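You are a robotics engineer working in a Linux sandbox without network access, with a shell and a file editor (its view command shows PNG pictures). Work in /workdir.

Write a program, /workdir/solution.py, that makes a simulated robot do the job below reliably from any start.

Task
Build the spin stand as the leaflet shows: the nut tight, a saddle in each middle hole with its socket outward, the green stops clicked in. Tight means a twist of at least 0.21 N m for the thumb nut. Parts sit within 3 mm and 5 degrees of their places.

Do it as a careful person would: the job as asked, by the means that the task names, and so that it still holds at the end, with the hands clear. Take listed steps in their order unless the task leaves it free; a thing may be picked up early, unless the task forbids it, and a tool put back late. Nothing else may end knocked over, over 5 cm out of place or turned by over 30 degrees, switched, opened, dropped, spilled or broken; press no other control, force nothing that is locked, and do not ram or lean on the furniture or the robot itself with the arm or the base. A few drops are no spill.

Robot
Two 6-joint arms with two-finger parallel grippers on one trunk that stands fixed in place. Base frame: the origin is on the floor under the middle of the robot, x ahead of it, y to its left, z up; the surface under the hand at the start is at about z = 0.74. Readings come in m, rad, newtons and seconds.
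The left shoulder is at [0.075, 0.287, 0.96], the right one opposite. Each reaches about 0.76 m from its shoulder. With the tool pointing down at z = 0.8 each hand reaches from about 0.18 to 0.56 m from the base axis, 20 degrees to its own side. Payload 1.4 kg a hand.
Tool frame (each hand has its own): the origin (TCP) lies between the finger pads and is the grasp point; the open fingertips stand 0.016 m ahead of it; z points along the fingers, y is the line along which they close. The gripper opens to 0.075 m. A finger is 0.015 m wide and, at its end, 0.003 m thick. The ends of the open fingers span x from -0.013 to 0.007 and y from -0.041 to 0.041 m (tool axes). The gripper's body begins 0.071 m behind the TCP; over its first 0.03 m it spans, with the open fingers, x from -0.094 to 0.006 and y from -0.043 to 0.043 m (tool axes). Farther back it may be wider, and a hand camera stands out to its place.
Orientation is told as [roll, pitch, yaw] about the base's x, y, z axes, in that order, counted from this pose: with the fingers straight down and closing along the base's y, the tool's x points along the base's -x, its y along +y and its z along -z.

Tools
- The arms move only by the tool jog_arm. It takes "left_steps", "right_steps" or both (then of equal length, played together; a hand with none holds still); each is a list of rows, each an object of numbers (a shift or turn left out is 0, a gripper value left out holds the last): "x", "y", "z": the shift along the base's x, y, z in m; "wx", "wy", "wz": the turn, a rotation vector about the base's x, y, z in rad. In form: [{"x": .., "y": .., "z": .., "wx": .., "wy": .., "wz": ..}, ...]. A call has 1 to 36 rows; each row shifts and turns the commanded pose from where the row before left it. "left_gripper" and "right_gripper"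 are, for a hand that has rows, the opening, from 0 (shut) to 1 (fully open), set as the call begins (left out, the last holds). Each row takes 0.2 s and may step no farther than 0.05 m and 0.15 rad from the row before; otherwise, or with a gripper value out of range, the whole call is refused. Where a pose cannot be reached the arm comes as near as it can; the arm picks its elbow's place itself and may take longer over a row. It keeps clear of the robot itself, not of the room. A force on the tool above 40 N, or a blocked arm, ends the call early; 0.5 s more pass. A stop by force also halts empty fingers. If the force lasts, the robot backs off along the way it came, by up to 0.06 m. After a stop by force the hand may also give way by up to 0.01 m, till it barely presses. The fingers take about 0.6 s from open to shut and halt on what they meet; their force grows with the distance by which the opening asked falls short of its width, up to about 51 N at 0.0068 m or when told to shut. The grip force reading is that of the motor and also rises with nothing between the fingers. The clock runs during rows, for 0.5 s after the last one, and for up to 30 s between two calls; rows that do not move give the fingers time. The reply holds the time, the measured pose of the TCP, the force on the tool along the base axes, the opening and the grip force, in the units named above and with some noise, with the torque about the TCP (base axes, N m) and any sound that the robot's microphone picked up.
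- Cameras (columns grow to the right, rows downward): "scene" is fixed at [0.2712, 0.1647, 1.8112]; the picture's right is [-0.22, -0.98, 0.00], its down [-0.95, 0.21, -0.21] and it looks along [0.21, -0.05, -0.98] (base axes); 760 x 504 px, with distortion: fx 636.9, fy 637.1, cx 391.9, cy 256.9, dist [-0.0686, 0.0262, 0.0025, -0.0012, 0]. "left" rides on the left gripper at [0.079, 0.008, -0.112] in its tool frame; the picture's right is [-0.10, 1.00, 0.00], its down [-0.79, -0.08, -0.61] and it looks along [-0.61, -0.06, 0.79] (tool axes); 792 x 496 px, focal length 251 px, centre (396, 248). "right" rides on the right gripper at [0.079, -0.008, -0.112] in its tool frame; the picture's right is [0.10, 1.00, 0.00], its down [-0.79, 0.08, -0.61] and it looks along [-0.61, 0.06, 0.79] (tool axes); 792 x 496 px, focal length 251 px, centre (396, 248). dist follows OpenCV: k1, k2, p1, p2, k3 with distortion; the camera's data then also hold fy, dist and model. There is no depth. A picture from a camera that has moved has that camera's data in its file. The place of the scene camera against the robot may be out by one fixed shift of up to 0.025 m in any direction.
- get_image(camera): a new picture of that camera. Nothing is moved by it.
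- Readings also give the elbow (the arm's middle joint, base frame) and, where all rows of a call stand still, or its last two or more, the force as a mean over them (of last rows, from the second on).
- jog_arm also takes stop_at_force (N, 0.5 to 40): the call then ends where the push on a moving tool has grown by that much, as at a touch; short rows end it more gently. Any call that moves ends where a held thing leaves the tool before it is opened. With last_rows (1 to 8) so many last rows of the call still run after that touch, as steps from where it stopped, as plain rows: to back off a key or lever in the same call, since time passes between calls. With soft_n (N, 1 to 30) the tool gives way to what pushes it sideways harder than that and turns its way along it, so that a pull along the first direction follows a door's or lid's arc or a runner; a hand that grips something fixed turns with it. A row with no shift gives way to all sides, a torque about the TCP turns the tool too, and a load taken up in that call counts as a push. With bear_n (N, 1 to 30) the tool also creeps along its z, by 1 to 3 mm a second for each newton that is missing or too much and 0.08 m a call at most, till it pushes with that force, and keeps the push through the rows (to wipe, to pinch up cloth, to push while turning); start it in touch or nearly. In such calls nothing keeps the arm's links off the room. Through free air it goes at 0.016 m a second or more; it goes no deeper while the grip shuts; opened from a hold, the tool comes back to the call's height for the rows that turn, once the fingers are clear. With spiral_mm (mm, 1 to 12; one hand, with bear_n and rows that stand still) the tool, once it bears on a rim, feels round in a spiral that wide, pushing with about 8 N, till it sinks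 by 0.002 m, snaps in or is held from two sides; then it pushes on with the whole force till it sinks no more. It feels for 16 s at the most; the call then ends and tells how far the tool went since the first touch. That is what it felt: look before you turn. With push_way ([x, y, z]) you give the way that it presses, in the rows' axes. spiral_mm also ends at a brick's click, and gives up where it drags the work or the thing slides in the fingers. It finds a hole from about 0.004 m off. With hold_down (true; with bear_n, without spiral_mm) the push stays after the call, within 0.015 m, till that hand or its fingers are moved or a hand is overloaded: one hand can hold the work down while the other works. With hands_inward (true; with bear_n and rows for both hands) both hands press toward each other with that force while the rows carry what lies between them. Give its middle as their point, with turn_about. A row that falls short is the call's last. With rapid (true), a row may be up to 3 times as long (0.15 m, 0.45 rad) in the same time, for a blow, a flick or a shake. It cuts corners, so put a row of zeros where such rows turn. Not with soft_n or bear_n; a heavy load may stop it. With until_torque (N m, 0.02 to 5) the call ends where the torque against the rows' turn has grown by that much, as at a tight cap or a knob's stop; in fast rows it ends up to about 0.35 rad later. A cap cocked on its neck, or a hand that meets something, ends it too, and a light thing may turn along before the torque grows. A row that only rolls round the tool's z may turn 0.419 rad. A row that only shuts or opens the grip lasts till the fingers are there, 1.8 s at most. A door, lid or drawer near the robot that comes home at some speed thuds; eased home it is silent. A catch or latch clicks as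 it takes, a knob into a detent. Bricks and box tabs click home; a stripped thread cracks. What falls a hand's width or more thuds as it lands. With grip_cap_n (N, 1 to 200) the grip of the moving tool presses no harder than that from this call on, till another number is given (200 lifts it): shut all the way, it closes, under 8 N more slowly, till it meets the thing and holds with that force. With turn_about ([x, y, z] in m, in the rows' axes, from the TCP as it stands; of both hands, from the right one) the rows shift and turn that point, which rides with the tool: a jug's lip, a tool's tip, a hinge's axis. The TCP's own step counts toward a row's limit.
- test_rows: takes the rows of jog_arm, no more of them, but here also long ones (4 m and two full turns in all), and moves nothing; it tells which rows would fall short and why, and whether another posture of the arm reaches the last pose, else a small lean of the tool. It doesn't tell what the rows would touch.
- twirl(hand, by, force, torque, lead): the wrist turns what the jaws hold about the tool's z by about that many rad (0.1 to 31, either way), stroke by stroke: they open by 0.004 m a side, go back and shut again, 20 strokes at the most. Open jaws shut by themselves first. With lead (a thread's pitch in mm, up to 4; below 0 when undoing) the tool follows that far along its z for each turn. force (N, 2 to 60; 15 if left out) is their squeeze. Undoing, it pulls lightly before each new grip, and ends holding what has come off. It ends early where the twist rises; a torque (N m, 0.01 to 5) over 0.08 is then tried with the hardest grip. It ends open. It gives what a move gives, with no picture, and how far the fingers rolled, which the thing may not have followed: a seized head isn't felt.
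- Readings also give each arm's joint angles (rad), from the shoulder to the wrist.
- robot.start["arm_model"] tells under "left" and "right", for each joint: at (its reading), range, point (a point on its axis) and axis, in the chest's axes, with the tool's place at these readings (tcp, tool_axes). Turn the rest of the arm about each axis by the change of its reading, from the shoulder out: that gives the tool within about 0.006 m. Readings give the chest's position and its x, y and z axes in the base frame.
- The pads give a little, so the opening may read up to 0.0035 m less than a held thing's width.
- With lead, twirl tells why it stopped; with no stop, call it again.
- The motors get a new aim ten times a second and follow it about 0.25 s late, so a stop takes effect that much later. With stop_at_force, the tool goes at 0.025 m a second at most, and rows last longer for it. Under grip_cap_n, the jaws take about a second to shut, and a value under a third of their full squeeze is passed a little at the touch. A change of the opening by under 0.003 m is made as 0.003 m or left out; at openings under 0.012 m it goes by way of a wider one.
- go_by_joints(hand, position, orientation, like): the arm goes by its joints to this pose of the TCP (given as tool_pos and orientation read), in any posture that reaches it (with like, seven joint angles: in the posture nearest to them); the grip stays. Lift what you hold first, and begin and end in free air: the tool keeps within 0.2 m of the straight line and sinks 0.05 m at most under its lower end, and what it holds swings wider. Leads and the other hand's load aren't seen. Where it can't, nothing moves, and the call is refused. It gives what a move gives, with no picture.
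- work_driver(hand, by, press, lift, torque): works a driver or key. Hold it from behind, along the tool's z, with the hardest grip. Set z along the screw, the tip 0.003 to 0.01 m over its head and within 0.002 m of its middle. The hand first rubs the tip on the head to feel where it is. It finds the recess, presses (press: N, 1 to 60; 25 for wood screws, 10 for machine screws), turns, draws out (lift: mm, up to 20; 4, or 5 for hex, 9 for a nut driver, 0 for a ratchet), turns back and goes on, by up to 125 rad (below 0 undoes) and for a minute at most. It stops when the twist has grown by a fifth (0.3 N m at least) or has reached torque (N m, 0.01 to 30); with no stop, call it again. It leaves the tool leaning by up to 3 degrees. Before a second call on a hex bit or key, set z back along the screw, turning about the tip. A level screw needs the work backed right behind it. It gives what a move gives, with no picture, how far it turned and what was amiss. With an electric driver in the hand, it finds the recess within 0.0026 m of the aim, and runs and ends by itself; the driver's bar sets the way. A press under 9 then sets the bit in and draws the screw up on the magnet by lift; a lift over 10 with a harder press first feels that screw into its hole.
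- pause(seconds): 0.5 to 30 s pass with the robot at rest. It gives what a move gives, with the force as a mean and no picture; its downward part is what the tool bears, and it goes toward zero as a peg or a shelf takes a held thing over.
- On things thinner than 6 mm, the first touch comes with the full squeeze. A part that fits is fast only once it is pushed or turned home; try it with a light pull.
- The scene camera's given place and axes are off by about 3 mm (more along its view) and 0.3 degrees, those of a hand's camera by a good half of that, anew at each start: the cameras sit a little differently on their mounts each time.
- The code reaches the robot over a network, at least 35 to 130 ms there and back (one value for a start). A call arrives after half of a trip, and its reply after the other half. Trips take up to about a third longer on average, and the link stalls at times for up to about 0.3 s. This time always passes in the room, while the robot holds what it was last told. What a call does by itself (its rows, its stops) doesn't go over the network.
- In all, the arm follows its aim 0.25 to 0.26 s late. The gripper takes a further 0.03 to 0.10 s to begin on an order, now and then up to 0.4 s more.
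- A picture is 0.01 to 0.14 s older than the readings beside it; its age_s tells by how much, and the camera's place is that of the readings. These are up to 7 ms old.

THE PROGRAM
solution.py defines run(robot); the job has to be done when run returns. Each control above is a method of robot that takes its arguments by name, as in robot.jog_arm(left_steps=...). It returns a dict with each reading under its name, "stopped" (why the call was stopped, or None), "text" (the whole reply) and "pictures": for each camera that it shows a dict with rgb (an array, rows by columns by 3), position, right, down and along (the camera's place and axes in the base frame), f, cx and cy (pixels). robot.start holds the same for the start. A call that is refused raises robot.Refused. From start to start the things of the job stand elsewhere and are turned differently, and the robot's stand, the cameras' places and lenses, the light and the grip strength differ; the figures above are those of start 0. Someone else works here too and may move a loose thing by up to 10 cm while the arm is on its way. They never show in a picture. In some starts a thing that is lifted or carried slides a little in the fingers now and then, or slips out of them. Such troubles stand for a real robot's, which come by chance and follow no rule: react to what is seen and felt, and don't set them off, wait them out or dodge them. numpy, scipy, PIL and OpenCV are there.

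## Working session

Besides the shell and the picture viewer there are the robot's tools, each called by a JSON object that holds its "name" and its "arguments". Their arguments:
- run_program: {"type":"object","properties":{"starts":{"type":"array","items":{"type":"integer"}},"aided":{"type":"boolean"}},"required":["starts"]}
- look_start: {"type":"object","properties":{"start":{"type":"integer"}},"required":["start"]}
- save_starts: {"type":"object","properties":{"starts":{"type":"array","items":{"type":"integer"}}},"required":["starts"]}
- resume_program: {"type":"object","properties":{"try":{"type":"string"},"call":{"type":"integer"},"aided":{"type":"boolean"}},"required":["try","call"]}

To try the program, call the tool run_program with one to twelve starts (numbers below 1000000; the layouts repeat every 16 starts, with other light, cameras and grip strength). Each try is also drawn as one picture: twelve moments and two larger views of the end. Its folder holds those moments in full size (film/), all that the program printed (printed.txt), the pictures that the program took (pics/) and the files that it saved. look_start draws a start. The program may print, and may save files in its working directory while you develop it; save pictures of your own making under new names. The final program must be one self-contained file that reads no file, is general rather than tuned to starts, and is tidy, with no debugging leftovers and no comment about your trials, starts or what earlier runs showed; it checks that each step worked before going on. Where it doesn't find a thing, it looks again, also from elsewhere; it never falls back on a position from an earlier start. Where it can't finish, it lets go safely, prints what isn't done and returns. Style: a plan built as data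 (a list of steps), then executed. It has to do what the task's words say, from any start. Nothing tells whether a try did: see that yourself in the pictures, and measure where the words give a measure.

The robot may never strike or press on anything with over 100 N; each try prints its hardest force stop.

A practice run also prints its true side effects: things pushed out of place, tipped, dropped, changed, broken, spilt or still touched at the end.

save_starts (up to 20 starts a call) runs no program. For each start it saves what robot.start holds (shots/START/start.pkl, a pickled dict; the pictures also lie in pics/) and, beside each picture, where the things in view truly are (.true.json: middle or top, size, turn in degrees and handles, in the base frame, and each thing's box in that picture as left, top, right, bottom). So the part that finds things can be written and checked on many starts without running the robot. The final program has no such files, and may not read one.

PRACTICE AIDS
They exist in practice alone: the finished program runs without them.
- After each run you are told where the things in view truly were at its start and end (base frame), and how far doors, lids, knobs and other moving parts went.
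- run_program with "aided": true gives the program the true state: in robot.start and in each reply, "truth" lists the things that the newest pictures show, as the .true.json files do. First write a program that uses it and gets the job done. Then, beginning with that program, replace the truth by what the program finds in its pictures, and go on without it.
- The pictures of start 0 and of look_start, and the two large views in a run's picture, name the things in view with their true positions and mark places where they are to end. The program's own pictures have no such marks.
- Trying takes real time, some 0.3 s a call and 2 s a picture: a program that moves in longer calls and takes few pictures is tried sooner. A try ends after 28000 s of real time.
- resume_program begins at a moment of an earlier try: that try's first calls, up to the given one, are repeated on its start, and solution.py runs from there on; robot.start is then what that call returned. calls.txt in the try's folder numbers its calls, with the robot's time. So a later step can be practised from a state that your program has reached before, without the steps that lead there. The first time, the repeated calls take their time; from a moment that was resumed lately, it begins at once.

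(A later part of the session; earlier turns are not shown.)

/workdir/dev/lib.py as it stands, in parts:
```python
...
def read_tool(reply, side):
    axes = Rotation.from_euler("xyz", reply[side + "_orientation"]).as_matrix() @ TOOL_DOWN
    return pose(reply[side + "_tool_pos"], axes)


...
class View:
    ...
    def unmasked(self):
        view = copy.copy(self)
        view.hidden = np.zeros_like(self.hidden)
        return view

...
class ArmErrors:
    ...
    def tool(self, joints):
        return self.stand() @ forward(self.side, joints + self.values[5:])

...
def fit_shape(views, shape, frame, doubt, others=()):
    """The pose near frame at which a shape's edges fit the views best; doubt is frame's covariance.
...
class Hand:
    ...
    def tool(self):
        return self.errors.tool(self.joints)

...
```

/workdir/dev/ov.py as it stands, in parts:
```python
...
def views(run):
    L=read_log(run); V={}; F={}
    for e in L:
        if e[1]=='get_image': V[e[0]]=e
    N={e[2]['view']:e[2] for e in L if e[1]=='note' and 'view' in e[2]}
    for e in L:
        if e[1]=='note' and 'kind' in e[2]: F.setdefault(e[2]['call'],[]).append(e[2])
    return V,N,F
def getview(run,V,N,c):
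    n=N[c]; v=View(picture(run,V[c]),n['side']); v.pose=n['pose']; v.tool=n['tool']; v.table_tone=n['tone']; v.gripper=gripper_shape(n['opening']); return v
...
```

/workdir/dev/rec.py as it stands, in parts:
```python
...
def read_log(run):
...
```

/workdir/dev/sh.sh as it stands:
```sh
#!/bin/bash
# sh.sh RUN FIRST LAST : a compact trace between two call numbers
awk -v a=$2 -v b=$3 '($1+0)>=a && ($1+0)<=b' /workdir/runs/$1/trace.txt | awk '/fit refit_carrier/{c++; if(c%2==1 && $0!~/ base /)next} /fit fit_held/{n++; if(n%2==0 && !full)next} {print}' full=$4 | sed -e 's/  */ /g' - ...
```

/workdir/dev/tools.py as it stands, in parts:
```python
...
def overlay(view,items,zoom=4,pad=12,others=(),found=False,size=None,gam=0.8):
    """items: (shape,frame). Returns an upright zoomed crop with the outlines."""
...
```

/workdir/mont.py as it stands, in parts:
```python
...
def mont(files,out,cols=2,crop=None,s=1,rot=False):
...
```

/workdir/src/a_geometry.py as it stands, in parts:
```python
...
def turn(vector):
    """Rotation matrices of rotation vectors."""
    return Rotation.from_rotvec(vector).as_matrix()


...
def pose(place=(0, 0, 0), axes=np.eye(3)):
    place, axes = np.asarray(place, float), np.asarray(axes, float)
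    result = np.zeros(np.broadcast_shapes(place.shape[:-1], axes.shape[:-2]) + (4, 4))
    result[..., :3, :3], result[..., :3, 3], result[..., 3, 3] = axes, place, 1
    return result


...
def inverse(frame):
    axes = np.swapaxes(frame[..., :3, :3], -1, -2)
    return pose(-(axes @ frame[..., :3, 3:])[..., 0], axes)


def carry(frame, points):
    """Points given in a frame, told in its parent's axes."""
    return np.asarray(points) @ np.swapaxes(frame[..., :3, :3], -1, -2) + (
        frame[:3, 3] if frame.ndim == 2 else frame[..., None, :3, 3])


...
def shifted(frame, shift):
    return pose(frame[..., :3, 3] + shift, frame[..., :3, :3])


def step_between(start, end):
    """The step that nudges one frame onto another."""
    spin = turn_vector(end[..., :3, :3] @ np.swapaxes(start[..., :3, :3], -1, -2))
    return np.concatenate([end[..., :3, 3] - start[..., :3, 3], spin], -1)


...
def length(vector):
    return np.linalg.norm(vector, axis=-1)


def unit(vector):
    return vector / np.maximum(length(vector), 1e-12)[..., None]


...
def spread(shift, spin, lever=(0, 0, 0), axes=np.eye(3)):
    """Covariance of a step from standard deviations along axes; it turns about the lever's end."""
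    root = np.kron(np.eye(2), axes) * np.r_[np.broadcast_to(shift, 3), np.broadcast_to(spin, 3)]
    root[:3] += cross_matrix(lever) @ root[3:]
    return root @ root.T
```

View /workdir/tmp/o.png

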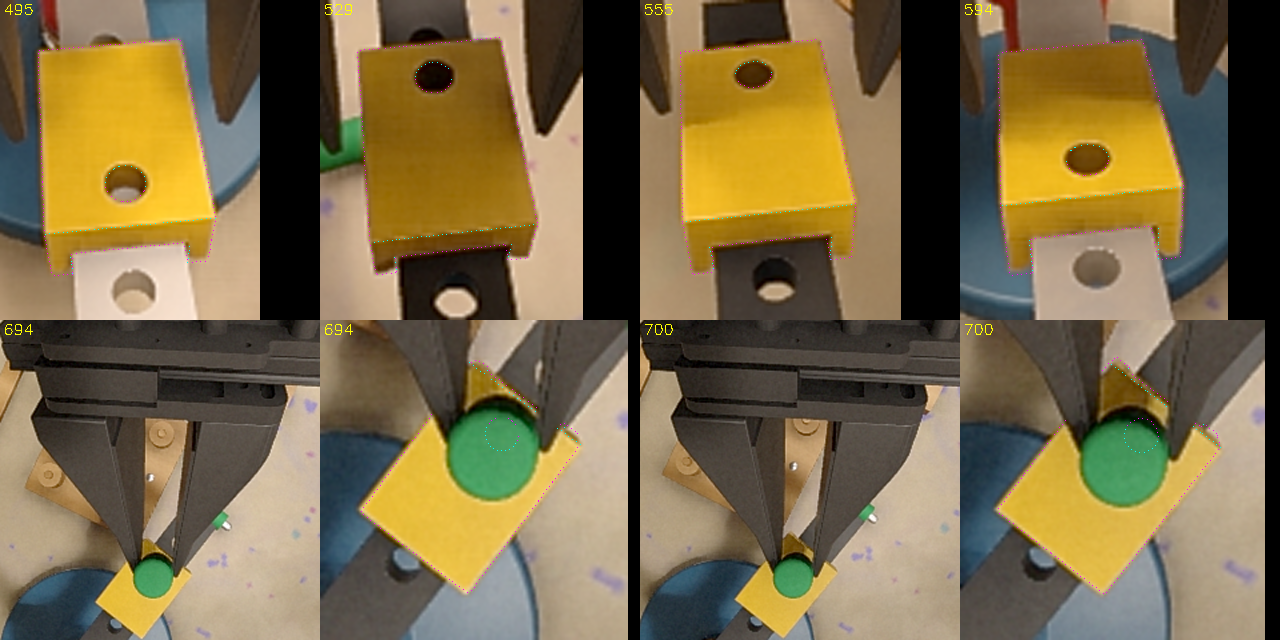

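```bash
cd /workdir/dev; python3 - <<'E'
from ov import *
L=read_log('028_start22')
np.set_printoptions(precision=1,suppress=True,floatmode='fixed')
for a,b in ((624,633),(699,711),(716,727),(733,750)):
    T0=None
    for e in L:
        if e[1]=='jog_arm' and a<=e[0]<=b:
            T=read_tool(e[3],'right')
            if T0 is None: T0=T
            s=step_between(T0,T); print(e[0],s[:3]*1e3,s[3:]/DEG,np.array(e[3].get('right_mean force',e[3]['right_force'])),e[3].get('heard'))
    print()
E
grep -h "heard=snap" ../runs/0[12]*/trace.txt | wc -l; grep -h -A12 "click_in [lr]" ../runs/0[12]*/trace.txt | grep -e "-> False\|-> True" | awk '{print $NF}' | sort | uniq -c;  python3 ov.py 028_start22 684:c 686:c 688:c 691:c 713:c 730:c 745:c 613:c -c 4 -s 320
```

```text
624 [0.0 0.0 0.0] [0.0 0.0 0.0] [-0.8 -0.4  0.7] None
626 [ 0.8 -0.2 -0.3] [-0.1  0.4 -0.1] [-5.5 -1.1  1.6] None
627 [ 0.7  0.3 -7.8] [-0.2  0.5 -0.0] [-5.4 -0.8  2.0] None
628 [  1.1   0.0 -12.5] [-0.8  0.8  0.0] [0.8 0.5 6.8] None
629 [  0.6   0.2 -14.6] [-1.1  0.7  0.2] [-2.8 -0.3  9.3] None
630 [  1.4  -1.1 -20.8] [-1.7  0.1  0.2] [-4.1 -1.0 13.1] snap
631 [  0.7   0.0 -17.7] [-0.8  0.7  0.0] [2.1 0.5 4.8] None
632 [  1.8   0.5 -15.3] [-0.4  0.6 -0.1] [ 2.6  0.7 -0.5] None
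633 [  1.3   0.8 -14.8] [-0.4  0.8 -0.0] [ 1.8  0.4 -0.1] None

699 [0.0 0.0 0.0] [0.0 0.0 0.0] [-1.1  0.6  1.8] None
701 [-0.2  0.4 -7.3] [-0.1 -0.0 -0.1] [-0.4  0.4  1.4] None
702 [ -1.0  -1.2 -11.6] [-0.7  0.3 -0.3] [-1.1 -0.1  6.5] None
703 [ -2.6  -0.9 -13.4] [-0.2  0.9 -0.4] [ 3.6  1.3 11.0] None
704 [ -2.7  -1.3 -15.3] [-0.5  1.2 -0.4] [ 1.3 -0.1 16.4] None
705 [ -3.6  -1.5 -17.1] [-0.5  1.5 -0.4] [ 2.1  0.8 21.9] None
706 [ -5.0  -2.5 -19.5] [-0.8  2.0 -0.5] [ 1.4  1.3 24.5] None
707 [ -6.1  -2.3 -22.3] [-1.1  2.3 -0.3] [ 1.4  0.6 28.8] None
708 [ -2.2  -0.6 -11.8] [ 0.1  1.3 -0.5] [4.1 1.0 5.9] None
709 [-1.0  1.0 -8.8] [ 0.3  0.8 -0.3] [-1.0 -1.1 -0.2] None
710 [ 0.7 -0.1  0.0] [-0.5  0.2 -0.2] [ 0.2  0.0 -3.0] None

716 [0.0 0.0 0.0] [0.0 0.0 0.0] [-5.1 -0.9  0.9] None
718 [-0.6 -0.4 -9.1] [-0.1  0.2  0.0] [-4.0 -0.8  2.4] None
719 [ -0.7  -0.9 -13.8] [-0.5  0.6 -0.2] [-6.7 -0.6  5.4] None
720 [ -1.3  -1.7 -17.1] [-0.5  0.7 -0.5] [3.1 0.5 9.6] None
721 [ -1.3  -1.5 -19.2] [-1.0  1.2 -0.3] [-4.7 -0.1 14.2] None
722 [ -2.0  -2.1 -21.7] [-0.9  1.2 -0.4] [ 2.0 -0.5 21.2] None
723 [ -2.5  -2.5 -23.2] [-1.2  1.6 -0.3] [-1.7  0.7 22.9] None
724 [ -3.4  -3.2 -26.2] [-1.4  1.7 -0.2] [ 0.4  0.0 27.6] None
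725 [ -1.2  -0.5 -15.7] [-0.2  0.5 -0.2] [6.1 0.7 2.4] None
726 [  0.7  -0.6 -13.2] [ 0.0  0.2 -0.4] [-2.8 -1.3 -0.5] None
727 [ 1.5 -0.4 -1.1] [-0.2  0.2 -0.2] [ 1.2  0.5 -3.1] None

733 [0.0 0.0 0.0] [0.0 0.0 0.0] [-5.4 -1.2  0.2] None
735 [-2.1 -0.1  1.6] [ 0.1 -0.2 -1.1] [-1.1  0.1  1.6] None
737 [-3.2  0.3 -0.7] [-0.1  0.2 -2.0] [-4.0 -1.0  1.9] None
739 [-3.8  1.4 -0.1] [-0.0  0.1 -2.4] [-1.1 -0.5  1.8] None
741 [-5.8  0.1 -1.7] [-0.1  0.2 -2.5] [-7.4 -1.7  0.1] None
742 [-5.3  2.1 -5.3] [ 0.7  0.5 -2.4] [-1.2 -0.8  5.3] None
743 [-5.6  2.4 -7.6] [ 1.0  0.6 -2.5] [-6.1 -2.5  6.7] None
744 [-6.4  1.6 -9.6] [ 1.1  0.8 -2.7] [ 2.0 -1.2 13.7] None
745 [ -6.2   1.0 -11.4] [ 1.1  0.8 -2.7] [-4.2 -2.3 19.1] None
746 [ -7.0   1.2 -12.8] [ 0.9  1.0 -2.6] [-2.5 -3.0 22.6] None
747 [ -8.5   0.3 -16.7] [ 0.6  1.2 -2.5] [-1.7 -1.6 26.0] None
748 [ -9.0  -0.6 -20.6] [ 0.1  1.7 -2.4] [ 1.8 -1.5 28.5] None
749 [-4.8  2.4 -7.7] [ 1.3  0.3 -2.7] [-5.0 -1.9  7.7] None
750 [-5.4  3.5 -5.2] [ 2.1  0.4 -2.7] [3.9 0.2 4.7] None

5
      3 False
      1 TrueTraceback (most recent call last):
  File "/workdir/dev/ov.py", line 20, in <module>
    c,*k=c.split(':'); c=int(c); v=getview(a.run,V,N,c)
                                   ~~~~~~~^^^^^^^^^^^^^
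  File "/workdir/dev/ov.py", line 15, in getview
    n=N[c]; v=View(picture(run,V[c]),n['side']); v.pose=n['pose']; v.tool=n['tool']; v.table_tone=n['tone']; v.gripper=gripper_shape(n['opening']); return v
      ~^^^
KeyError: 745
```

View /workdir/tmp/o.png

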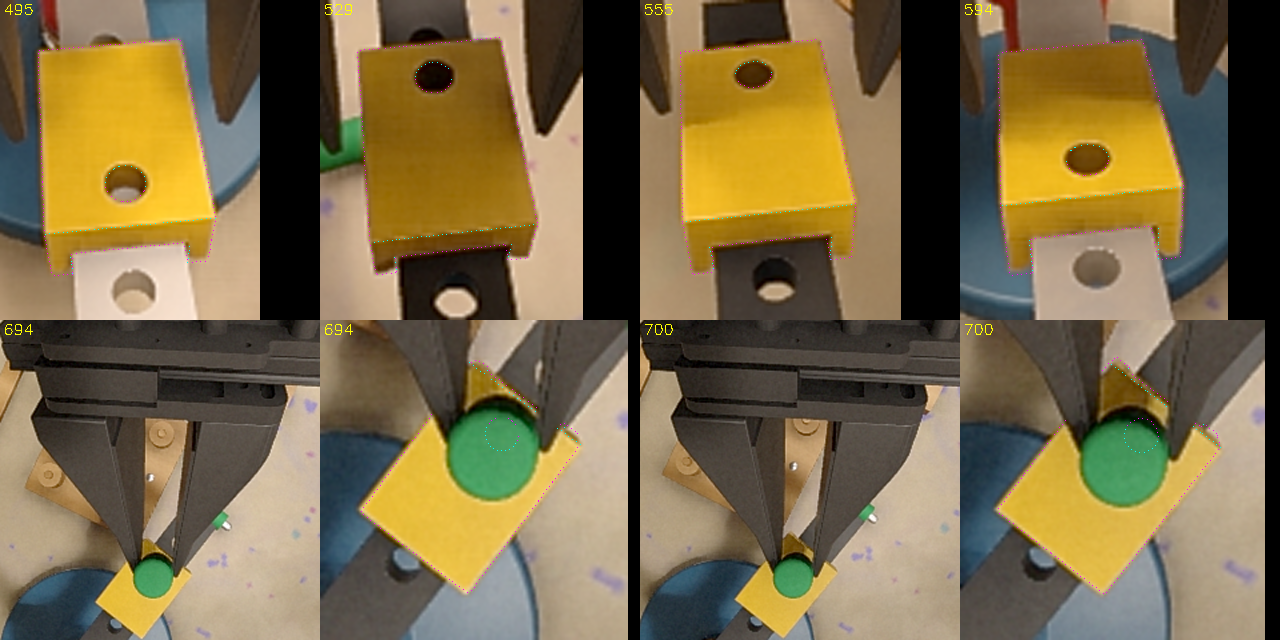

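```bash
cd /workdir/dev; ../dev/sh.sh 028_start22 726 742 | grep -v sink; python3 ov.py 028_start22 686:c 688:c 691:c 717:c 728:c 730:c 740:c 625:c -c 4 -s 320;  python3 - <<'E'
from ov import *
L=read_log('028_start22')
for e in L:
    if e[1]=='jog_arm' and e[0] in (630,721,722,723,724): print(e[0],[k for k in e[3] if not k.startswith(('left','right'))], e[3]['text'][-230:].replace('\n',' | '))
E
```

```text
 726 click_in.press r rows6 trail[0.4 -0.9 -3.2] F[-2.8 -1.3 -0.5] open14.3
 726 -> False
 727 glide r rows6 trail[1.2 -0.6 -5.2] F[1.2 0.5 -3.1] open14.3
 727 align right . [-6.2 -0.7 26.6] 3
 728 lk 45/51 sd0.37 tool [443.7 -16.4 141.3] y-69 l-41 r-0
 728 H green stop q0.82 n52 d[0.3 -0.1 2.3]mm [-1.2 0.3 -0.6]deg
 728 C saddle q0.31 n80 d[0.2 0.0 0.0]mm [-0.0 0.0 -0.1]deg
 730 lk 51/56 sd0.37 tool [443.2 -17.7 146.4] y-68 l-41 r1
 730 H green stop q0.80 n52 d[0.3 -0.3 2.3]mm [-1.6 0.1 -0.6]deg
 730 C saddle q0.30 n77 d[-0.2 0.0 0.0]mm [-0.0 -0.0 -0.0]deg
 732 lk 43/49 sd0.39 tool [441.7 -17.6 141.4] y-69 l-42 r1
 732 H green stop q0.84 n52 d[0.2 -0.1 2.2]mm [-1.2 0.3 -0.6]deg
 732 C saddle q0.30 n84 d[-0.1 0.1 0.0]mm [-0.0 0.0 -0.0]deg
 734 lk 44/50 sd0.39 tool [440.3 -17.3 142.9] y-69 l-41 r1
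 734 H green stop q0.89 n52 d[0.3 -0.1 2.1]mm [-1.2 0.2 -0.6]deg
 734 C saddle q0.30 n80 d[-0.4 0.1 0.0]mm [-0.0 -0.0 -0.1]deg
 736 lk 45/51 sd0.39 tool [438.4 -17.5 144.5] y-70 l-41 r1
 736 H green stop q0.83 n52 d[0.3 -0.1 2.3]mm [-1.1 0.2 -0.7]deg
 736 C saddle q0.32 n76 d[-0.3 0.1 0.0]mm [-0.0 -0.0 -0.0]deg
 738 lk 43/48 sd0.39 tool [437.2 -16.8 142.0] y-71 l-41 r0
 738 H green stop q0.86 n52 d[0.4 -0.2 2.4]mm [-1.2 0.1 -0.6]deg
 738 C saddle q0.32 n79 d[-0.2 0.2 0.1]mm [-0.0 -0.0 -0.1]deg
 740 lk 44/49 sd0.38 tool [436.5 -15.9 142.7] y-71 l-41 r1
 740 H green stop q0.88 n52 d[0.2 -0.0 2.2]mm [-1.0 0.4 -0.5]deg
 740 C saddle q0.30 n78 d[-0.2 0.1 0.0]mm [-0.0 -0.0 -0.0]deg
 741 -> [434.9 -16.6 141.9] y-71 l-41 r1
 741 click_in right [434.9 -16.6 141.9] y-71 l-41 r1 0.0082
 742 glide r rows6 trail[-0.4 1.4 4.4] F[-1.2 -0.8 5.3] open14.3
630 ['stopped', 'text', 'time', 'chest position', 'chest axes', 'heard', 'pictures'] ] | right_elbow: [0.2779, -0.1859, 1.0972] | right joints allow a turn about the tool's z of: [0.698, -3.491] | chest position: [-0.0002, 0.0001, 0.9601] | chest axes: [[1.0, 0.0, 0.0002], [0.0, 1.0, 0.0], [-0.0002, 0.0, 1.0]] | heard: snap
721 ['stopped', 'text', 'time', 'chest position', 'chest axes', 'pictures'] , 0.838, 1.574] | right_elbow: [0.2749, -0.225, 1.123] | right joints allow a turn about the tool's z of: [0.349, -3.665] | chest position: [-0.0003, 0.0001, 0.9601] | chest axes: [[1.0, 0.0, 0.0002], [0.0, 1.0, 0.0], [-0.0002, 0.0, 1.0]]
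722 ['stopped', 'text', 'time', 'chest position', 'chest axes', 'pictures'] , 0.836, 1.574] | right_elbow: [0.2749, -0.225, 1.123] | right joints allow a turn about the tool's z of: [0.349, -3.665] | chest position: [-0.0004, 0.0001, 0.9601] | chest axes: [[1.0, 0.0, 0.0003], [0.0, 1.0, 0.0], [-0.0003, 0.0, 1.0]]
723 ['stopped', 'text', 'time', 'chest position', 'chest axes', 'pictures'] , 0.838, 1.571] | right_elbow: [0.276, -0.225, 1.1219] | right joints allow a turn about the tool's z of: [0.349, -3.665] | chest position: [-0.0004, 0.0001, 0.9601] | chest axes: [[1.0, 0.0, 0.0003], [0.0, 1.0, 0.0], [-0.0003, 0.0, 1.0]]
724 ['stopped', 'text', 'time', 'chest position', 'chest axes', 'pictures'] , 0.841, 1.569] | right_elbow: [0.276, -0.224, 1.1212] | right joints allow a turn about the tool's z of: [0.349, -3.665] | chest position: [-0.0005, 0.0001, 0.9601] | chest axes: [[1.0, 0.0, 0.0004], [0.0, 1.0, 0.0], [-0.0004, 0.0, 1.0]]
```

View /workdir/tmp/o.png

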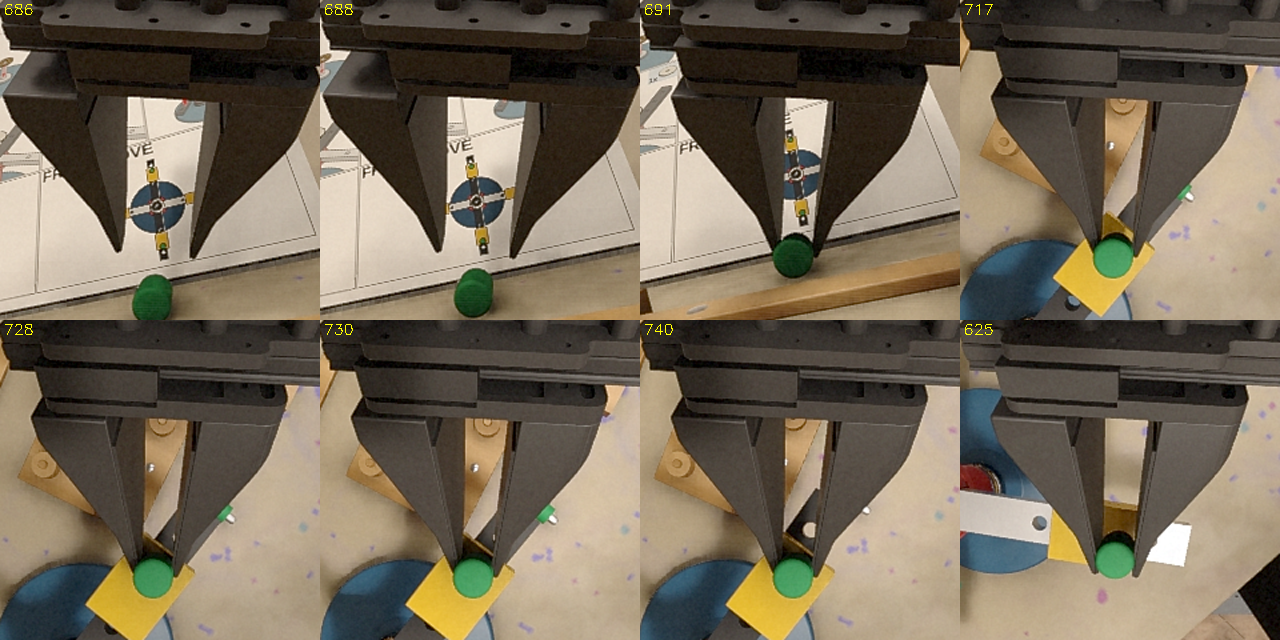

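```bash
cd /workdir/dev; python3 - <<'E'
from ov import *
ims=[]
run='028_start22'; V,N,F=views(run)
for c in (688,691,694,717,728,610,613,625):
    v=getview(run,V,N,c); n=N[c]
    T=v.tool@n['held'] if n['held'] is not None else [f for k,f,m in n['things'] if k=='green stop' and length(f[:3,3]-v.tool[:3,3])<0.06][0]
    if n['held'] is not None: T=F[c][1]['frame'] if c!=613 else F[c][0]['frame']
    ims.append(overlay(v,[(PEG.shape,T)],size=320,pad=10,others=[(v.gripper,v.tool)],gam=0.45))
    if n['held'] is not None:
      for ax in (X,Y):
        out=[]
        for r in range(-16,17,4):
            a=v.tool[:3,:3]@ax if ax is Y else unit(np.cross(v.tool[:3,1],T[:3,2]))
            top=carry(T,(0,0,.029)); T2=pose(top)@pose((0,0,0),turn(a*r*DEG))@pose(-top)@T
            f=fit_shape([v.unmasked()],PEG.shape,T2,spread(0.7*MM,0.005),[(v.gripper,v.tool)])
            out.append(f'{r}:{f.quality:.2f}')
        print(c,'XY'[ax is Y],*out)
mont(ims,'/workdir/tmp/o.png',4)
E
```

```text
694 X -16:0.50 -12:0.52 -8:0.56 -4:0.69 0:0.82 4:0.83 8:0.66 12:0.65 16:0.56
694 Y -16:0.46 -12:0.52 -8:0.57 -4:0.59 0:0.82 4:0.73 8:0.78 12:0.78 16:0.64
717 X -16:0.48 -12:0.51 -8:0.56 -4:0.69 0:0.85 4:0.84 8:0.67 12:0.64 16:0.57
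717 Y -16:0.47 -12:0.57 -8:0.57 -4:0.63 0:0.85 4:0.74 8:0.81 12:0.72 16:0.60
728 X -16:0.43 -12:0.49 -8:0.65 -4:0.68 0:0.82 4:0.87 8:0.78 12:0.77 16:0.59
728 Y -16:0.50 -12:0.60 -8:0.59 -4:0.67 0:0.82 4:0.76 8:0.74 12:0.72 16:0.59
613 X -16:0.44 -12:0.50 -8:0.51 -4:0.63 0:0.64 4:0.62 8:0.61 12:0.59 16:0.52
613 Y -16:0.47 -12:0.48 -8:0.53 -4:0.57 0:0.64 4:0.55 8:0.61 12:0.60 16:0.79
625 X -16:0.46 -12:0.50 -8:0.46 -4:0.59 0:0.66 4:0.55 8:0.60 12:0.58 16:0.51
625 Y -16:0.45 -12:0.49 -8:0.50 -4:0.52 0:0.66 4:0.56 8:0.55 12:0.58 16:0.78
```

View /workdir/tmp/o.png

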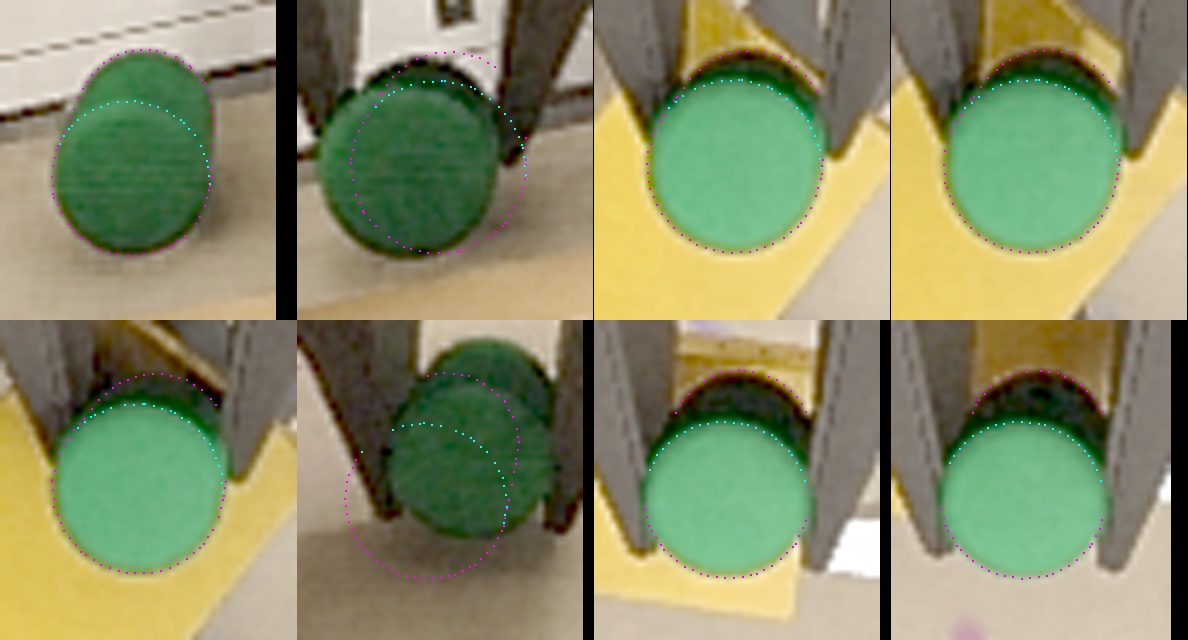

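```bash
cd /workdir/dev; python3 - <<'E'
from ov import *
np.set_printoptions(precision=1,suppress=True,floatmode='fixed')
run='028_start22'; V,N,F=views(run)
for c in (694,700,717,728,730,740,615,625):
    v=getview(run,V,N,c); n=N[c]; T=F[c][1]['frame']
    out=[]
    for dz in range(-4,9,2):
        f=fit_shape([v.unmasked()],PEG.shape,shifted(T,dz*MM*T[:3,2]),spread((0.7*MM,0.7*MM,0.1*MM),0.02),[(v.gripper,v.tool)]); out.append(f'{dz}:{f.quality:.2f}')
    pad=carry(inverse(T),carry(v.tool,PAD))
    tips=carry(v.tool,v.gripper.solids[0].corners)[:,2].min()
    print(c,'pad in peg',pad*1e3,*out,'tip z %.1f peg z %.1f'%((tips-TABLE)*1e3,(T[2,3]-TABLE)*1e3))
    if c in (728,730,740,717):
        S=F[c][3]['frame']; best=None
        for dz in range(0,22,3):
            f=fit_shape([v],SADDLE.shape,shifted(S,dz*MM*Z),spread(2*MM,0.04),[(v.gripper,v.tool),(PEG.shape,T)])
            if best is None or f.quality>best.quality: best=f
        print('   saddle q%.2f top z %.1f'%(best.quality,(best.frame[2,3]-TABLE)*1e3+18.7),'peg in saddle',carry(inverse(best.frame),T[:3,3])*1e3,step_between(S,best.frame)[3:]/DEG)
E
```

```text
694 pad in peg [ 6.2 -1.9 17.2] -4:0.83 -2:0.86 0:0.85 2:0.88 4:0.86 6:0.78 8:0.70 tip z 139.9 peg z 130.1
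700 pad in peg [ 6.2 -1.8 17.2] -4:0.86 -2:0.86 0:0.84 2:0.88 4:0.84 6:0.80 8:0.72 tip z 129.1 peg z 119.7
717 pad in peg [ 6.2 -1.9 17.2] -4:0.86 -2:0.85 0:0.84 2:0.88 4:0.82 6:0.78 8:0.74 tip z 129.7 peg z 120.3
   saddle q0.74 top z 115.5 peg in saddle [12.7  0.7 23.5] [ 0.9 -0.2 -1.9]
728 pad in peg [ 6.1 -1.7 17.2] -4:0.77 -2:0.82 0:0.82 2:0.83 4:0.87 6:0.78 8:0.77 tip z 126.9 peg z 117.4
   saddle q0.75 top z 126.7 peg in saddle [12.7 -0.5  9.8] [ 2.1  0.8 -1.5]
730 pad in peg [ 6.1 -1.7 17.2] -4:0.82 -2:0.81 0:0.81 2:0.86 4:0.85 6:0.78 8:0.72 tip z 131.9 peg z 122.7
   saddle q0.75 top z 131.1 peg in saddle [13.0 -0.3 10.9] [3.0 0.5 0.1]
740 pad in peg [ 6.1 -1.7 17.2] -4:0.85 -2:0.84 0:0.82 2:0.84 4:0.86 6:0.83 8:0.75 tip z 128.2 peg z 119.0
   saddle q0.78 top z 125.8 peg in saddle [13.4 -0.3 12.4] [ 2.2  0.7 -0.2]
615 pad in peg [ 1.6 -0.1 21.1] -4:0.56 -2:0.69 0:0.69 2:0.67 4:0.66 6:0.55 8:0.51 tip z 134.9 peg z 124.2
625 pad in peg [ 1.6 -0.1 21.1] -4:0.57 -2:0.62 0:0.67 2:0.60 4:0.61 6:0.57 8:0.54 tip z 130.3 peg z 118.3
```

```bash
cd /workdir; wc -l src/*.py; cat src/a_geometry.py src/b_kinematics.py src/h_hand.py
```

```text
   106 src/a_geometry.py
   101 src/b_kinematics.py
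   144 src/c_views.py
   181 src/d_mapping.py
   125 src/e_shapes.py
   175 src/f_parts.py
    30 src/f_seats.py
   152 src/g_fitting.py
   117 src/g_search.py
   141 src/h_hand.py
   494 src/i_planning.py
   182 src/j_eyes.py
   298 src/k_builder.py
  2246 total
"""Builds the spin stand of the leaflet with two soft arms and their hand cameras.

The arms' readings are some degrees off, so every hand picture is placed on a map of the
table's speckles. Parts are found by fitting models of their edges, also while they are held.
"""
import collections
import contextlib
import copy
import itertools
from dataclasses import dataclass

import cv2
import numpy as np
from scipy.spatial import ConvexHull, cKDTree
from scipy.spatial.transform import Rotation

MM = 0.001
DEG = np.pi / 180
TABLE = 0.74
X, Y, Z = np.eye(3)


class Trouble(Exception):
    """A step did not work."""


class Surprise(Trouble):
    """A thing is in sight, but doesn't lie as a plan took it to."""


# ---------------------------------------------------------------- poses (4 x 4 matrices)

def turn(vector):
    """Rotation matrices of rotation vectors."""
    return Rotation.from_rotvec(vector).as_matrix()


def turn_vector(matrix):
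    return Rotation.from_matrix(matrix).as_rotvec()


def pose(place=(0, 0, 0), axes=np.eye(3)):
    place, axes = np.asarray(place, float), np.asarray(axes, float)
    result = np.zeros(np.broadcast_shapes(place.shape[:-1], axes.shape[:-2]) + (4, 4))
    result[..., :3, :3], result[..., :3, 3], result[..., 3, 3] = axes, place, 1
    return result


def flat_pose(place, yaw):
    return pose(place, turn(np.multiply.outer(yaw, Z)))


def inverse(frame):
    axes = np.swapaxes(frame[..., :3, :3], -1, -2)
    return pose(-(axes @ frame[..., :3, 3:])[..., 0], axes)


def carry(frame, points):
    """Points given in a frame, told in its parent's axes."""
    return np.asarray(points) @ np.swapaxes(frame[..., :3, :3], -1, -2) + (
        frame[:3, 3] if frame.ndim == 2 else frame[..., None, :3, 3])


def nudged(frame, step):
    """The frame shifted by step[:3] and turned about its origin by step[3:], in outer axes."""
    step = np.asarray(step, float)
    return pose(frame[..., :3, 3] + step[..., :3], turn(step[..., 3:]) @ frame[..., :3, :3])


def shifted(frame, shift):
    return pose(frame[..., :3, 3] + shift, frame[..., :3, :3])


def step_between(start, end):
    """The step that nudges one frame onto another."""
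    spin = turn_vector(end[..., :3, :3] @ np.swapaxes(start[..., :3, :3], -1, -2))
    return np.concatenate([end[..., :3, 3] - start[..., :3, 3], spin], -1)


def cross_matrix(vector):
    return np.cross(np.eye(3), np.asarray(vector)[..., None, :])


def length(vector):
    return np.linalg.norm(vector, axis=-1)


def unit(vector):
    return vector / np.maximum(length(vector), 1e-12)[..., None]


def wrap(angle, period=2 * np.pi):
    return (angle + period / 2) % period - period / 2


def yaw_of(frame):
    return np.arctan2(frame[..., 1, 0], frame[..., 0, 0])


def spread(shift, spin, lever=(0, 0, 0), axes=np.eye(3)):
    """Covariance of a step from standard deviations along axes; it turns about the lever's end."""
    root = np.kron(np.eye(2), axes) * np.r_[np.broadcast_to(shift, 3), np.broadcast_to(spin, 3)]
    root[:3] += cross_matrix(lever) @ root[3:]
    return root @ root.T


# ---------------------------------------------------------------- the arms' links
# Joint angles are counted from the pose with the upper arm upright, the forearm ahead and the
# tool straight down, about the axes below, alike for both arms.

JOINT_AXES = np.array([Z, Y, Y, Y, X, Z])
LINKS = np.array([[0.02, 0, 0], [0, 0, 0.264], [0.245, 0, 0.06], [0, 0, -0.074], [0, 0, 0],
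                  [-0.044, 0, -0.1663]])
JOINT_RANGE = np.array([[-2.0, 2.0], [-1.0, 2.0], [-1.12, 1.45], [-2.6, -0.04], [-1.53, 1.53],
                        [-2.05, 2.05]])
ROOM_WEIGHTS = np.array([1, 1, 0.45, 1.5, 1, 1])
STRAIGHT = np.arctan2(LINKS[2, 0], LINKS[2, 2])
CAMERA_ON_WRIST = np.array([-0.13, 0, -0.045])
SHOULDER = {"left": np.array([0.06, 0.3, 0.96]), "right": np.array([0.06, -0.3, 0.96])}
TOOL_DOWN = np.diag([-1.0, 1, -1])


def link_frames(side, joints):
    """The places and the axes of the six joints, and the tool's pose."""
    joints = np.asarray(joints)
    place = np.broadcast_to(SHOULDER[side], joints.shape[:-1] + (3,))
    axes, places, directions = np.eye(3), [], []
    for index, (axis, link) in enumerate(zip(JOINT_AXES, LINKS)):
        axes = axes @ turn(np.multiply.outer(joints[..., index], axis))
        places.append(place)
        directions.append(axes @ axis)
        place = place + axes @ link
    return np.stack(places, -2), np.stack(directions, -2), pose(place, axes @ TOOL_DOWN)


def forward(side, joints):
    return link_frames(side, joints)[2]


def jacobian(side, joints, point=None):
    """How the joints shift a point that rides on the tool, and turn the tool."""
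    places, directions, tool = link_frames(side, joints)
    point = tool[:3, 3] if point is None else point
    return np.vstack([np.cross(directions, point - places).T, directions.T])


def solve_joints(side, tool):
    """Joint angles for tool poses. A pose out of reach gives an elbow beyond its range."""
    axes = tool[..., :3, :3] @ TOOL_DOWN
    wrist = tool[..., :3, 3] - axes @ LINKS[5] - SHOULDER[side]
    swing = np.arctan2(wrist[..., 1], wrist[..., 0])
    cos, sin = np.cos(swing)[..., None], np.sin(swing)[..., None]
    ahead, aside = cos * axes[..., 0, :] + sin * axes[..., 1, :], cos * axes[..., 1, :] - sin * axes[..., 0, :]
    pitch = np.arctan2(ahead[..., 2], axes[..., 2, 2])
    roll = -np.arcsin(np.clip(aside[..., 2], -1, 1))
    spin = np.arctan2(aside[..., 0], aside[..., 1])
    out = length(wrist[..., :2]) - LINKS[0, 0] - LINKS[3, 2] * np.sin(pitch)
    up = wrist[..., 2] - LINKS[3, 2] * np.cos(pitch)
    upper, fore = length(LINKS[1]), length(LINKS[2])
    cosine = (out ** 2 + up ** 2 - upper ** 2 - fore ** 2) / (2 * upper * fore)
    bend = np.arccos(np.clip(cosine, -1, 1))
    lift = np.arctan2(out, up) - np.arctan2(fore * np.sin(bend), upper + fore * np.cos(bend))
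    elbow = bend - STRAIGHT
    return np.stack([swing, lift, elbow - np.maximum(cosine - 1, 0), pitch - lift - elbow, roll, spin], -1)


def joint_room(joints):
    """How far the joints may turn till one's range ends or the camera comes near the forearm."""
    pitch, roll, spin = np.moveaxis(joints[..., 3:], -1, 0)
    x, y = CAMERA_ON_WRIST[0] * np.cos(spin), CAMERA_ON_WRIST[0] * np.sin(spin)
    y, z = y * np.cos(roll) - CAMERA_ON_WRIST[2] * np.sin(roll), y * np.sin(roll) + CAMERA_ON_WRIST[2] * np.cos(roll)
    z = z + LINKS[3, 2]
    camera = np.stack([x * np.cos(pitch) + z * np.sin(pitch), y, z * np.cos(pitch) - x * np.sin(pitch)], -1)
    nearest = np.clip(camera @ LINKS[2] / (LINKS[2] @ LINKS[2]), -1, 0)[..., None] * LINKS[2]
    return np.min([(np.minimum(joints - JOINT_RANGE[:, 0], JOINT_RANGE[:, 1] - joints) * ROOM_WEIGHTS).min(-1) - 0.02,
                   (length(camera - nearest) - 0.055) / 0.12], 0)


def within_range(side, joints):
    """Joint angles kept off their ends. The tool leans outward, about its TCP, where the wrist is at its end."""
    low, high = JOINT_RANGE[:, 0] + (0.02, 0.02, 0.06, 0.02, 0.02, 0.02), JOINT_RANGE[:, 1] - 0.02
    tool = forward(side, joints)
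    for _ in range(4):
        excess = np.maximum(joints[..., 3:4] - high[3], 0)
        if excess.any():
            tool = pose(tool[..., :3, 3], turn(-0.8 * excess * link_frames(side, joints)[1][..., 3, :]) @ tool[..., :3, :3])
            joints = solve_joints(side, tool)
    lack = np.maximum(low[2] - np.maximum(joints[..., 2:3], -STRAIGHT), 0)
    return np.clip(joints - lack * (0, 0.49, 0, 0.51, 0, 0), low, high)


def tool_axes(yaw, lean=0.0, roll=0.0):
    """The tool heading along yaw, its fingers leaning that way by lean and sideways by roll."""
    return (turn(np.multiply.outer(yaw, Z)) @ turn(np.multiply.outer(roll, X))
            @ turn(np.multiply.outer(-lean, Y)) @ TOOL_DOWN)


def way_up(tool):
    """The steepest way up along the fingers' faces."""
    return unit(Z - tool[2, 1] * tool[:3, 1])


def read_tool(reply, side):
    axes = Rotation.from_euler("xyz", reply[side + "_orientation"]).as_matrix() @ TOOL_DOWN
    return pose(reply[side + "_tool_pos"], axes)


# ---------------------------------------------------------------- one arm

ROW_KEYS = ("x", "y", "z", "wx", "wy", "wz")
FULL_OPENING = 0.075
RUN_UP = np.array([0.006, 0.01, 0.01, 0.025, 0.025, 0.025])
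STIFFNESS = np.array([200, 200, 200, 10, 10, 10])
SLOW = 0.1


def paced(side, path, speed):
    """Joint aims, one for each row, along a path of joint angles, starting and ending gently."""
    path = np.asarray(path)
    fine = np.concatenate([np.linspace(a, b, 10, endpoint=False) for a, b in zip(path, path[1:])] + [path[-1:]])
    poses = forward(side, fine)
    steps = step_between(poses[:-1], poses[1:])
    effort = np.max([length(steps[:, :3]) / 0.045, length(steps[:, 3:]) / 0.135,
                     np.abs(np.diff(fine, axis=0)).max(-1) / 0.16], 0) / speed
    way = np.r_[0, np.cumsum(effort + 1e-9)]
    for count in itertools.count(1):
        rates = np.minimum(np.minimum(np.arange(1, count + 1), np.arange(count, 0, -1)) / 3, 1)
        if rates.sum() >= way[-1]:
            marks = np.cumsum(rates) / rates.sum() * way[-1]
            return np.stack([np.interp(marks, way, column) for column in fine.T], -1)


class Hand:
    """An arm with its gripper and camera. Poses are true ones, in the frame of the map.

    aim is where the joints should come to rest, on average, if nothing is in the tool's way.
    """

    def __init__(self, robot, side):
        self.robot, self.side, self.outward = robot, side, 1 if side == "left" else -1
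        self.read(robot.start)
        self.errors = ArmErrors(side, inverse(read_tool(robot.start, side)) @ View(robot.start["pictures"][side]).told)
        self.aim = self.joints
        self.load = self.held = self.width = None
        self.heard = ""
        self.parked = self.busy = False

    def read(self, reply):
        self.reply = reply
        self.joints = solve_joints(self.side, read_tool(reply, self.side))
        self.opening = reply[self.side + "_opening"]
        self.force = np.array(reply.get(self.side + "_mean force", reply[self.side + "_force"]))
        self.twist = reply[self.side + "_torque"][2]

    @property
    def tool(self):
        return self.errors.tool(self.joints)

    @property
    def aimed(self):
        return self.errors.tool(self.aim)

    @property
    def lost_load(self):
        return self.load is not None and self.opening < self.width - 8 * MM

    def joints_for(self, tool):
        return within_range(self.side, self.errors.joints(tool))

    def play(self, aims, opening=None, **stops):
        """Sends joint aims as rows. Tells whether they ended early, as the stops allow."""
        grip = {} if opening is None else {self.side + "_gripper": float(np.clip(opening / FULL_OPENING, 0, 1))}
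        poses = forward(self.side, np.vstack([self.aim, aims]))
        rows = [dict(zip(ROW_KEYS, map(float, step))) for step in step_between(poses[:-1], poses[1:])]
        self.parked = False
        for first in range(0, len(rows), 36):
            self.read(self.robot.jog_arm(**{self.side + "_steps": rows[first:first + 36]}, **grip, **stops))
            self.heard += self.reply.get("heard") or ""
            if self.reply["stopped"] or "out of reach" in self.reply["text"]:
                self.aim = self.joints
                if stops and self.reply["stopped"]:
                    return True
                raise Trouble(f"the {self.side} arm fell short: {self.reply['stopped'] or 'out of reach'}")
        self.aim = np.array(aims[-1])
        if self.lost_load:
            raise Trouble(f"the {self.load.kind.name} slipped out of the fingers")
        return False

    def set_opening(self, opening):
        self.play([self.aim], opening)

    def follow(self, path, speed, opening=None):
        self.play(paced(self.side, [self.aim, *path], speed), opening)

    def glide_to(self, tool, speed=SLOW):
        """Moves the aim along a straight line."""
        step = step_between(self.aimed, tool)
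        count = int(length(step[:3]) / (10 * MM)) + 1
        self.follow(self.joints_for(nudged(self.aimed, np.outer(np.arange(1, count + 1) / count, step))), speed)

    def rise(self, height):
        self.glide_to(shifted(self.aimed, height * (Z if self.load else way_up(self.aimed))), 3 * SLOW)

    def sink_to(self, tool):
        """Comes down onto a pose after a short run-up, so that friction always acts alike."""
        goal = self.joints_for(tool)
        rise = self.joints_for(shifted(tool, 10 * MM * Z)) - goal
        start = within_range(self.side, goal + np.where(rise < -0.002, -1, 1) * np.maximum(np.abs(rise), RUN_UP))
        self.play(np.vstack([paced(self.side, [self.aim, start], 3 * SLOW), start, paced(self.side, [start, goal], SLOW)]))

    def press(self, tools, force):
        """Pushes down at a pose or along poses. The soft joints are aimed past them by as much as the force will bend them."""
        path = [joints - force * jacobian(self.side, joints)[2] / STIFFNESS for joints in np.atleast_2d(self.joints_for(tools))]
        path = np.clip(path, JOINT_RANGE[:, 0] + 0.03, JOINT_RANGE[:, 1] - 0.03)
        self.play(np.vstack([paced(self.side, [self.aim, *path], 2 * SLOW), path[-1]]))

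    def feel_down(self):
        """Lets a held thing that bears on a rim find its hole, and pushes it on lightly."""
        self.play([self.aim] * 2, bear_n=4, spiral_mm=5, push_way=[0, 0, -1])
        self.aim = self.joints

    def learn_aim(self, share):
        """Takes in where the joints have come to rest in free air."""
        self.aim = self.aim + share * (self.joints - self.aim)

    def picture(self):
        """A new view, in which the hand's own gripper is masked."""
        view = View(self.robot.get_image(camera=self.side)["pictures"][self.side], self.side)
        self.joints = self.errors.joints_of(view)
        view.gripper = gripper_shape(self.opening)
        tool = view.told @ inverse(self.errors.eye)
        for solid in view.gripper.solids:
            corners = np.clip(view.pixels(carry(tool, solid.corners)), -3000, 3000).astype(np.int32)
            cv2.fillConvexPoly(view.hidden, cv2.convexHull(corners), 1)
        view.hidden = cv2.dilate(view.hidden, np.ones((5, 5), np.uint8))
        return view

    def find_eye(self, views):
        """Finds how the camera truly sits on the gripper, from the fingers in its views."""
        steps = []
        for view in views:
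            own = view.unmasked()
            own.pose = self.errors.told_eye
            fit = fit_shape([own], view.gripper, np.eye(4), spread(2 * MM, 0.002))
            steps.append(step_between(np.eye(4), fit.frame))
        self.errors.eye = inverse(nudged(np.eye(4), np.median(steps, 0))) @ self.errors.told_eye
```

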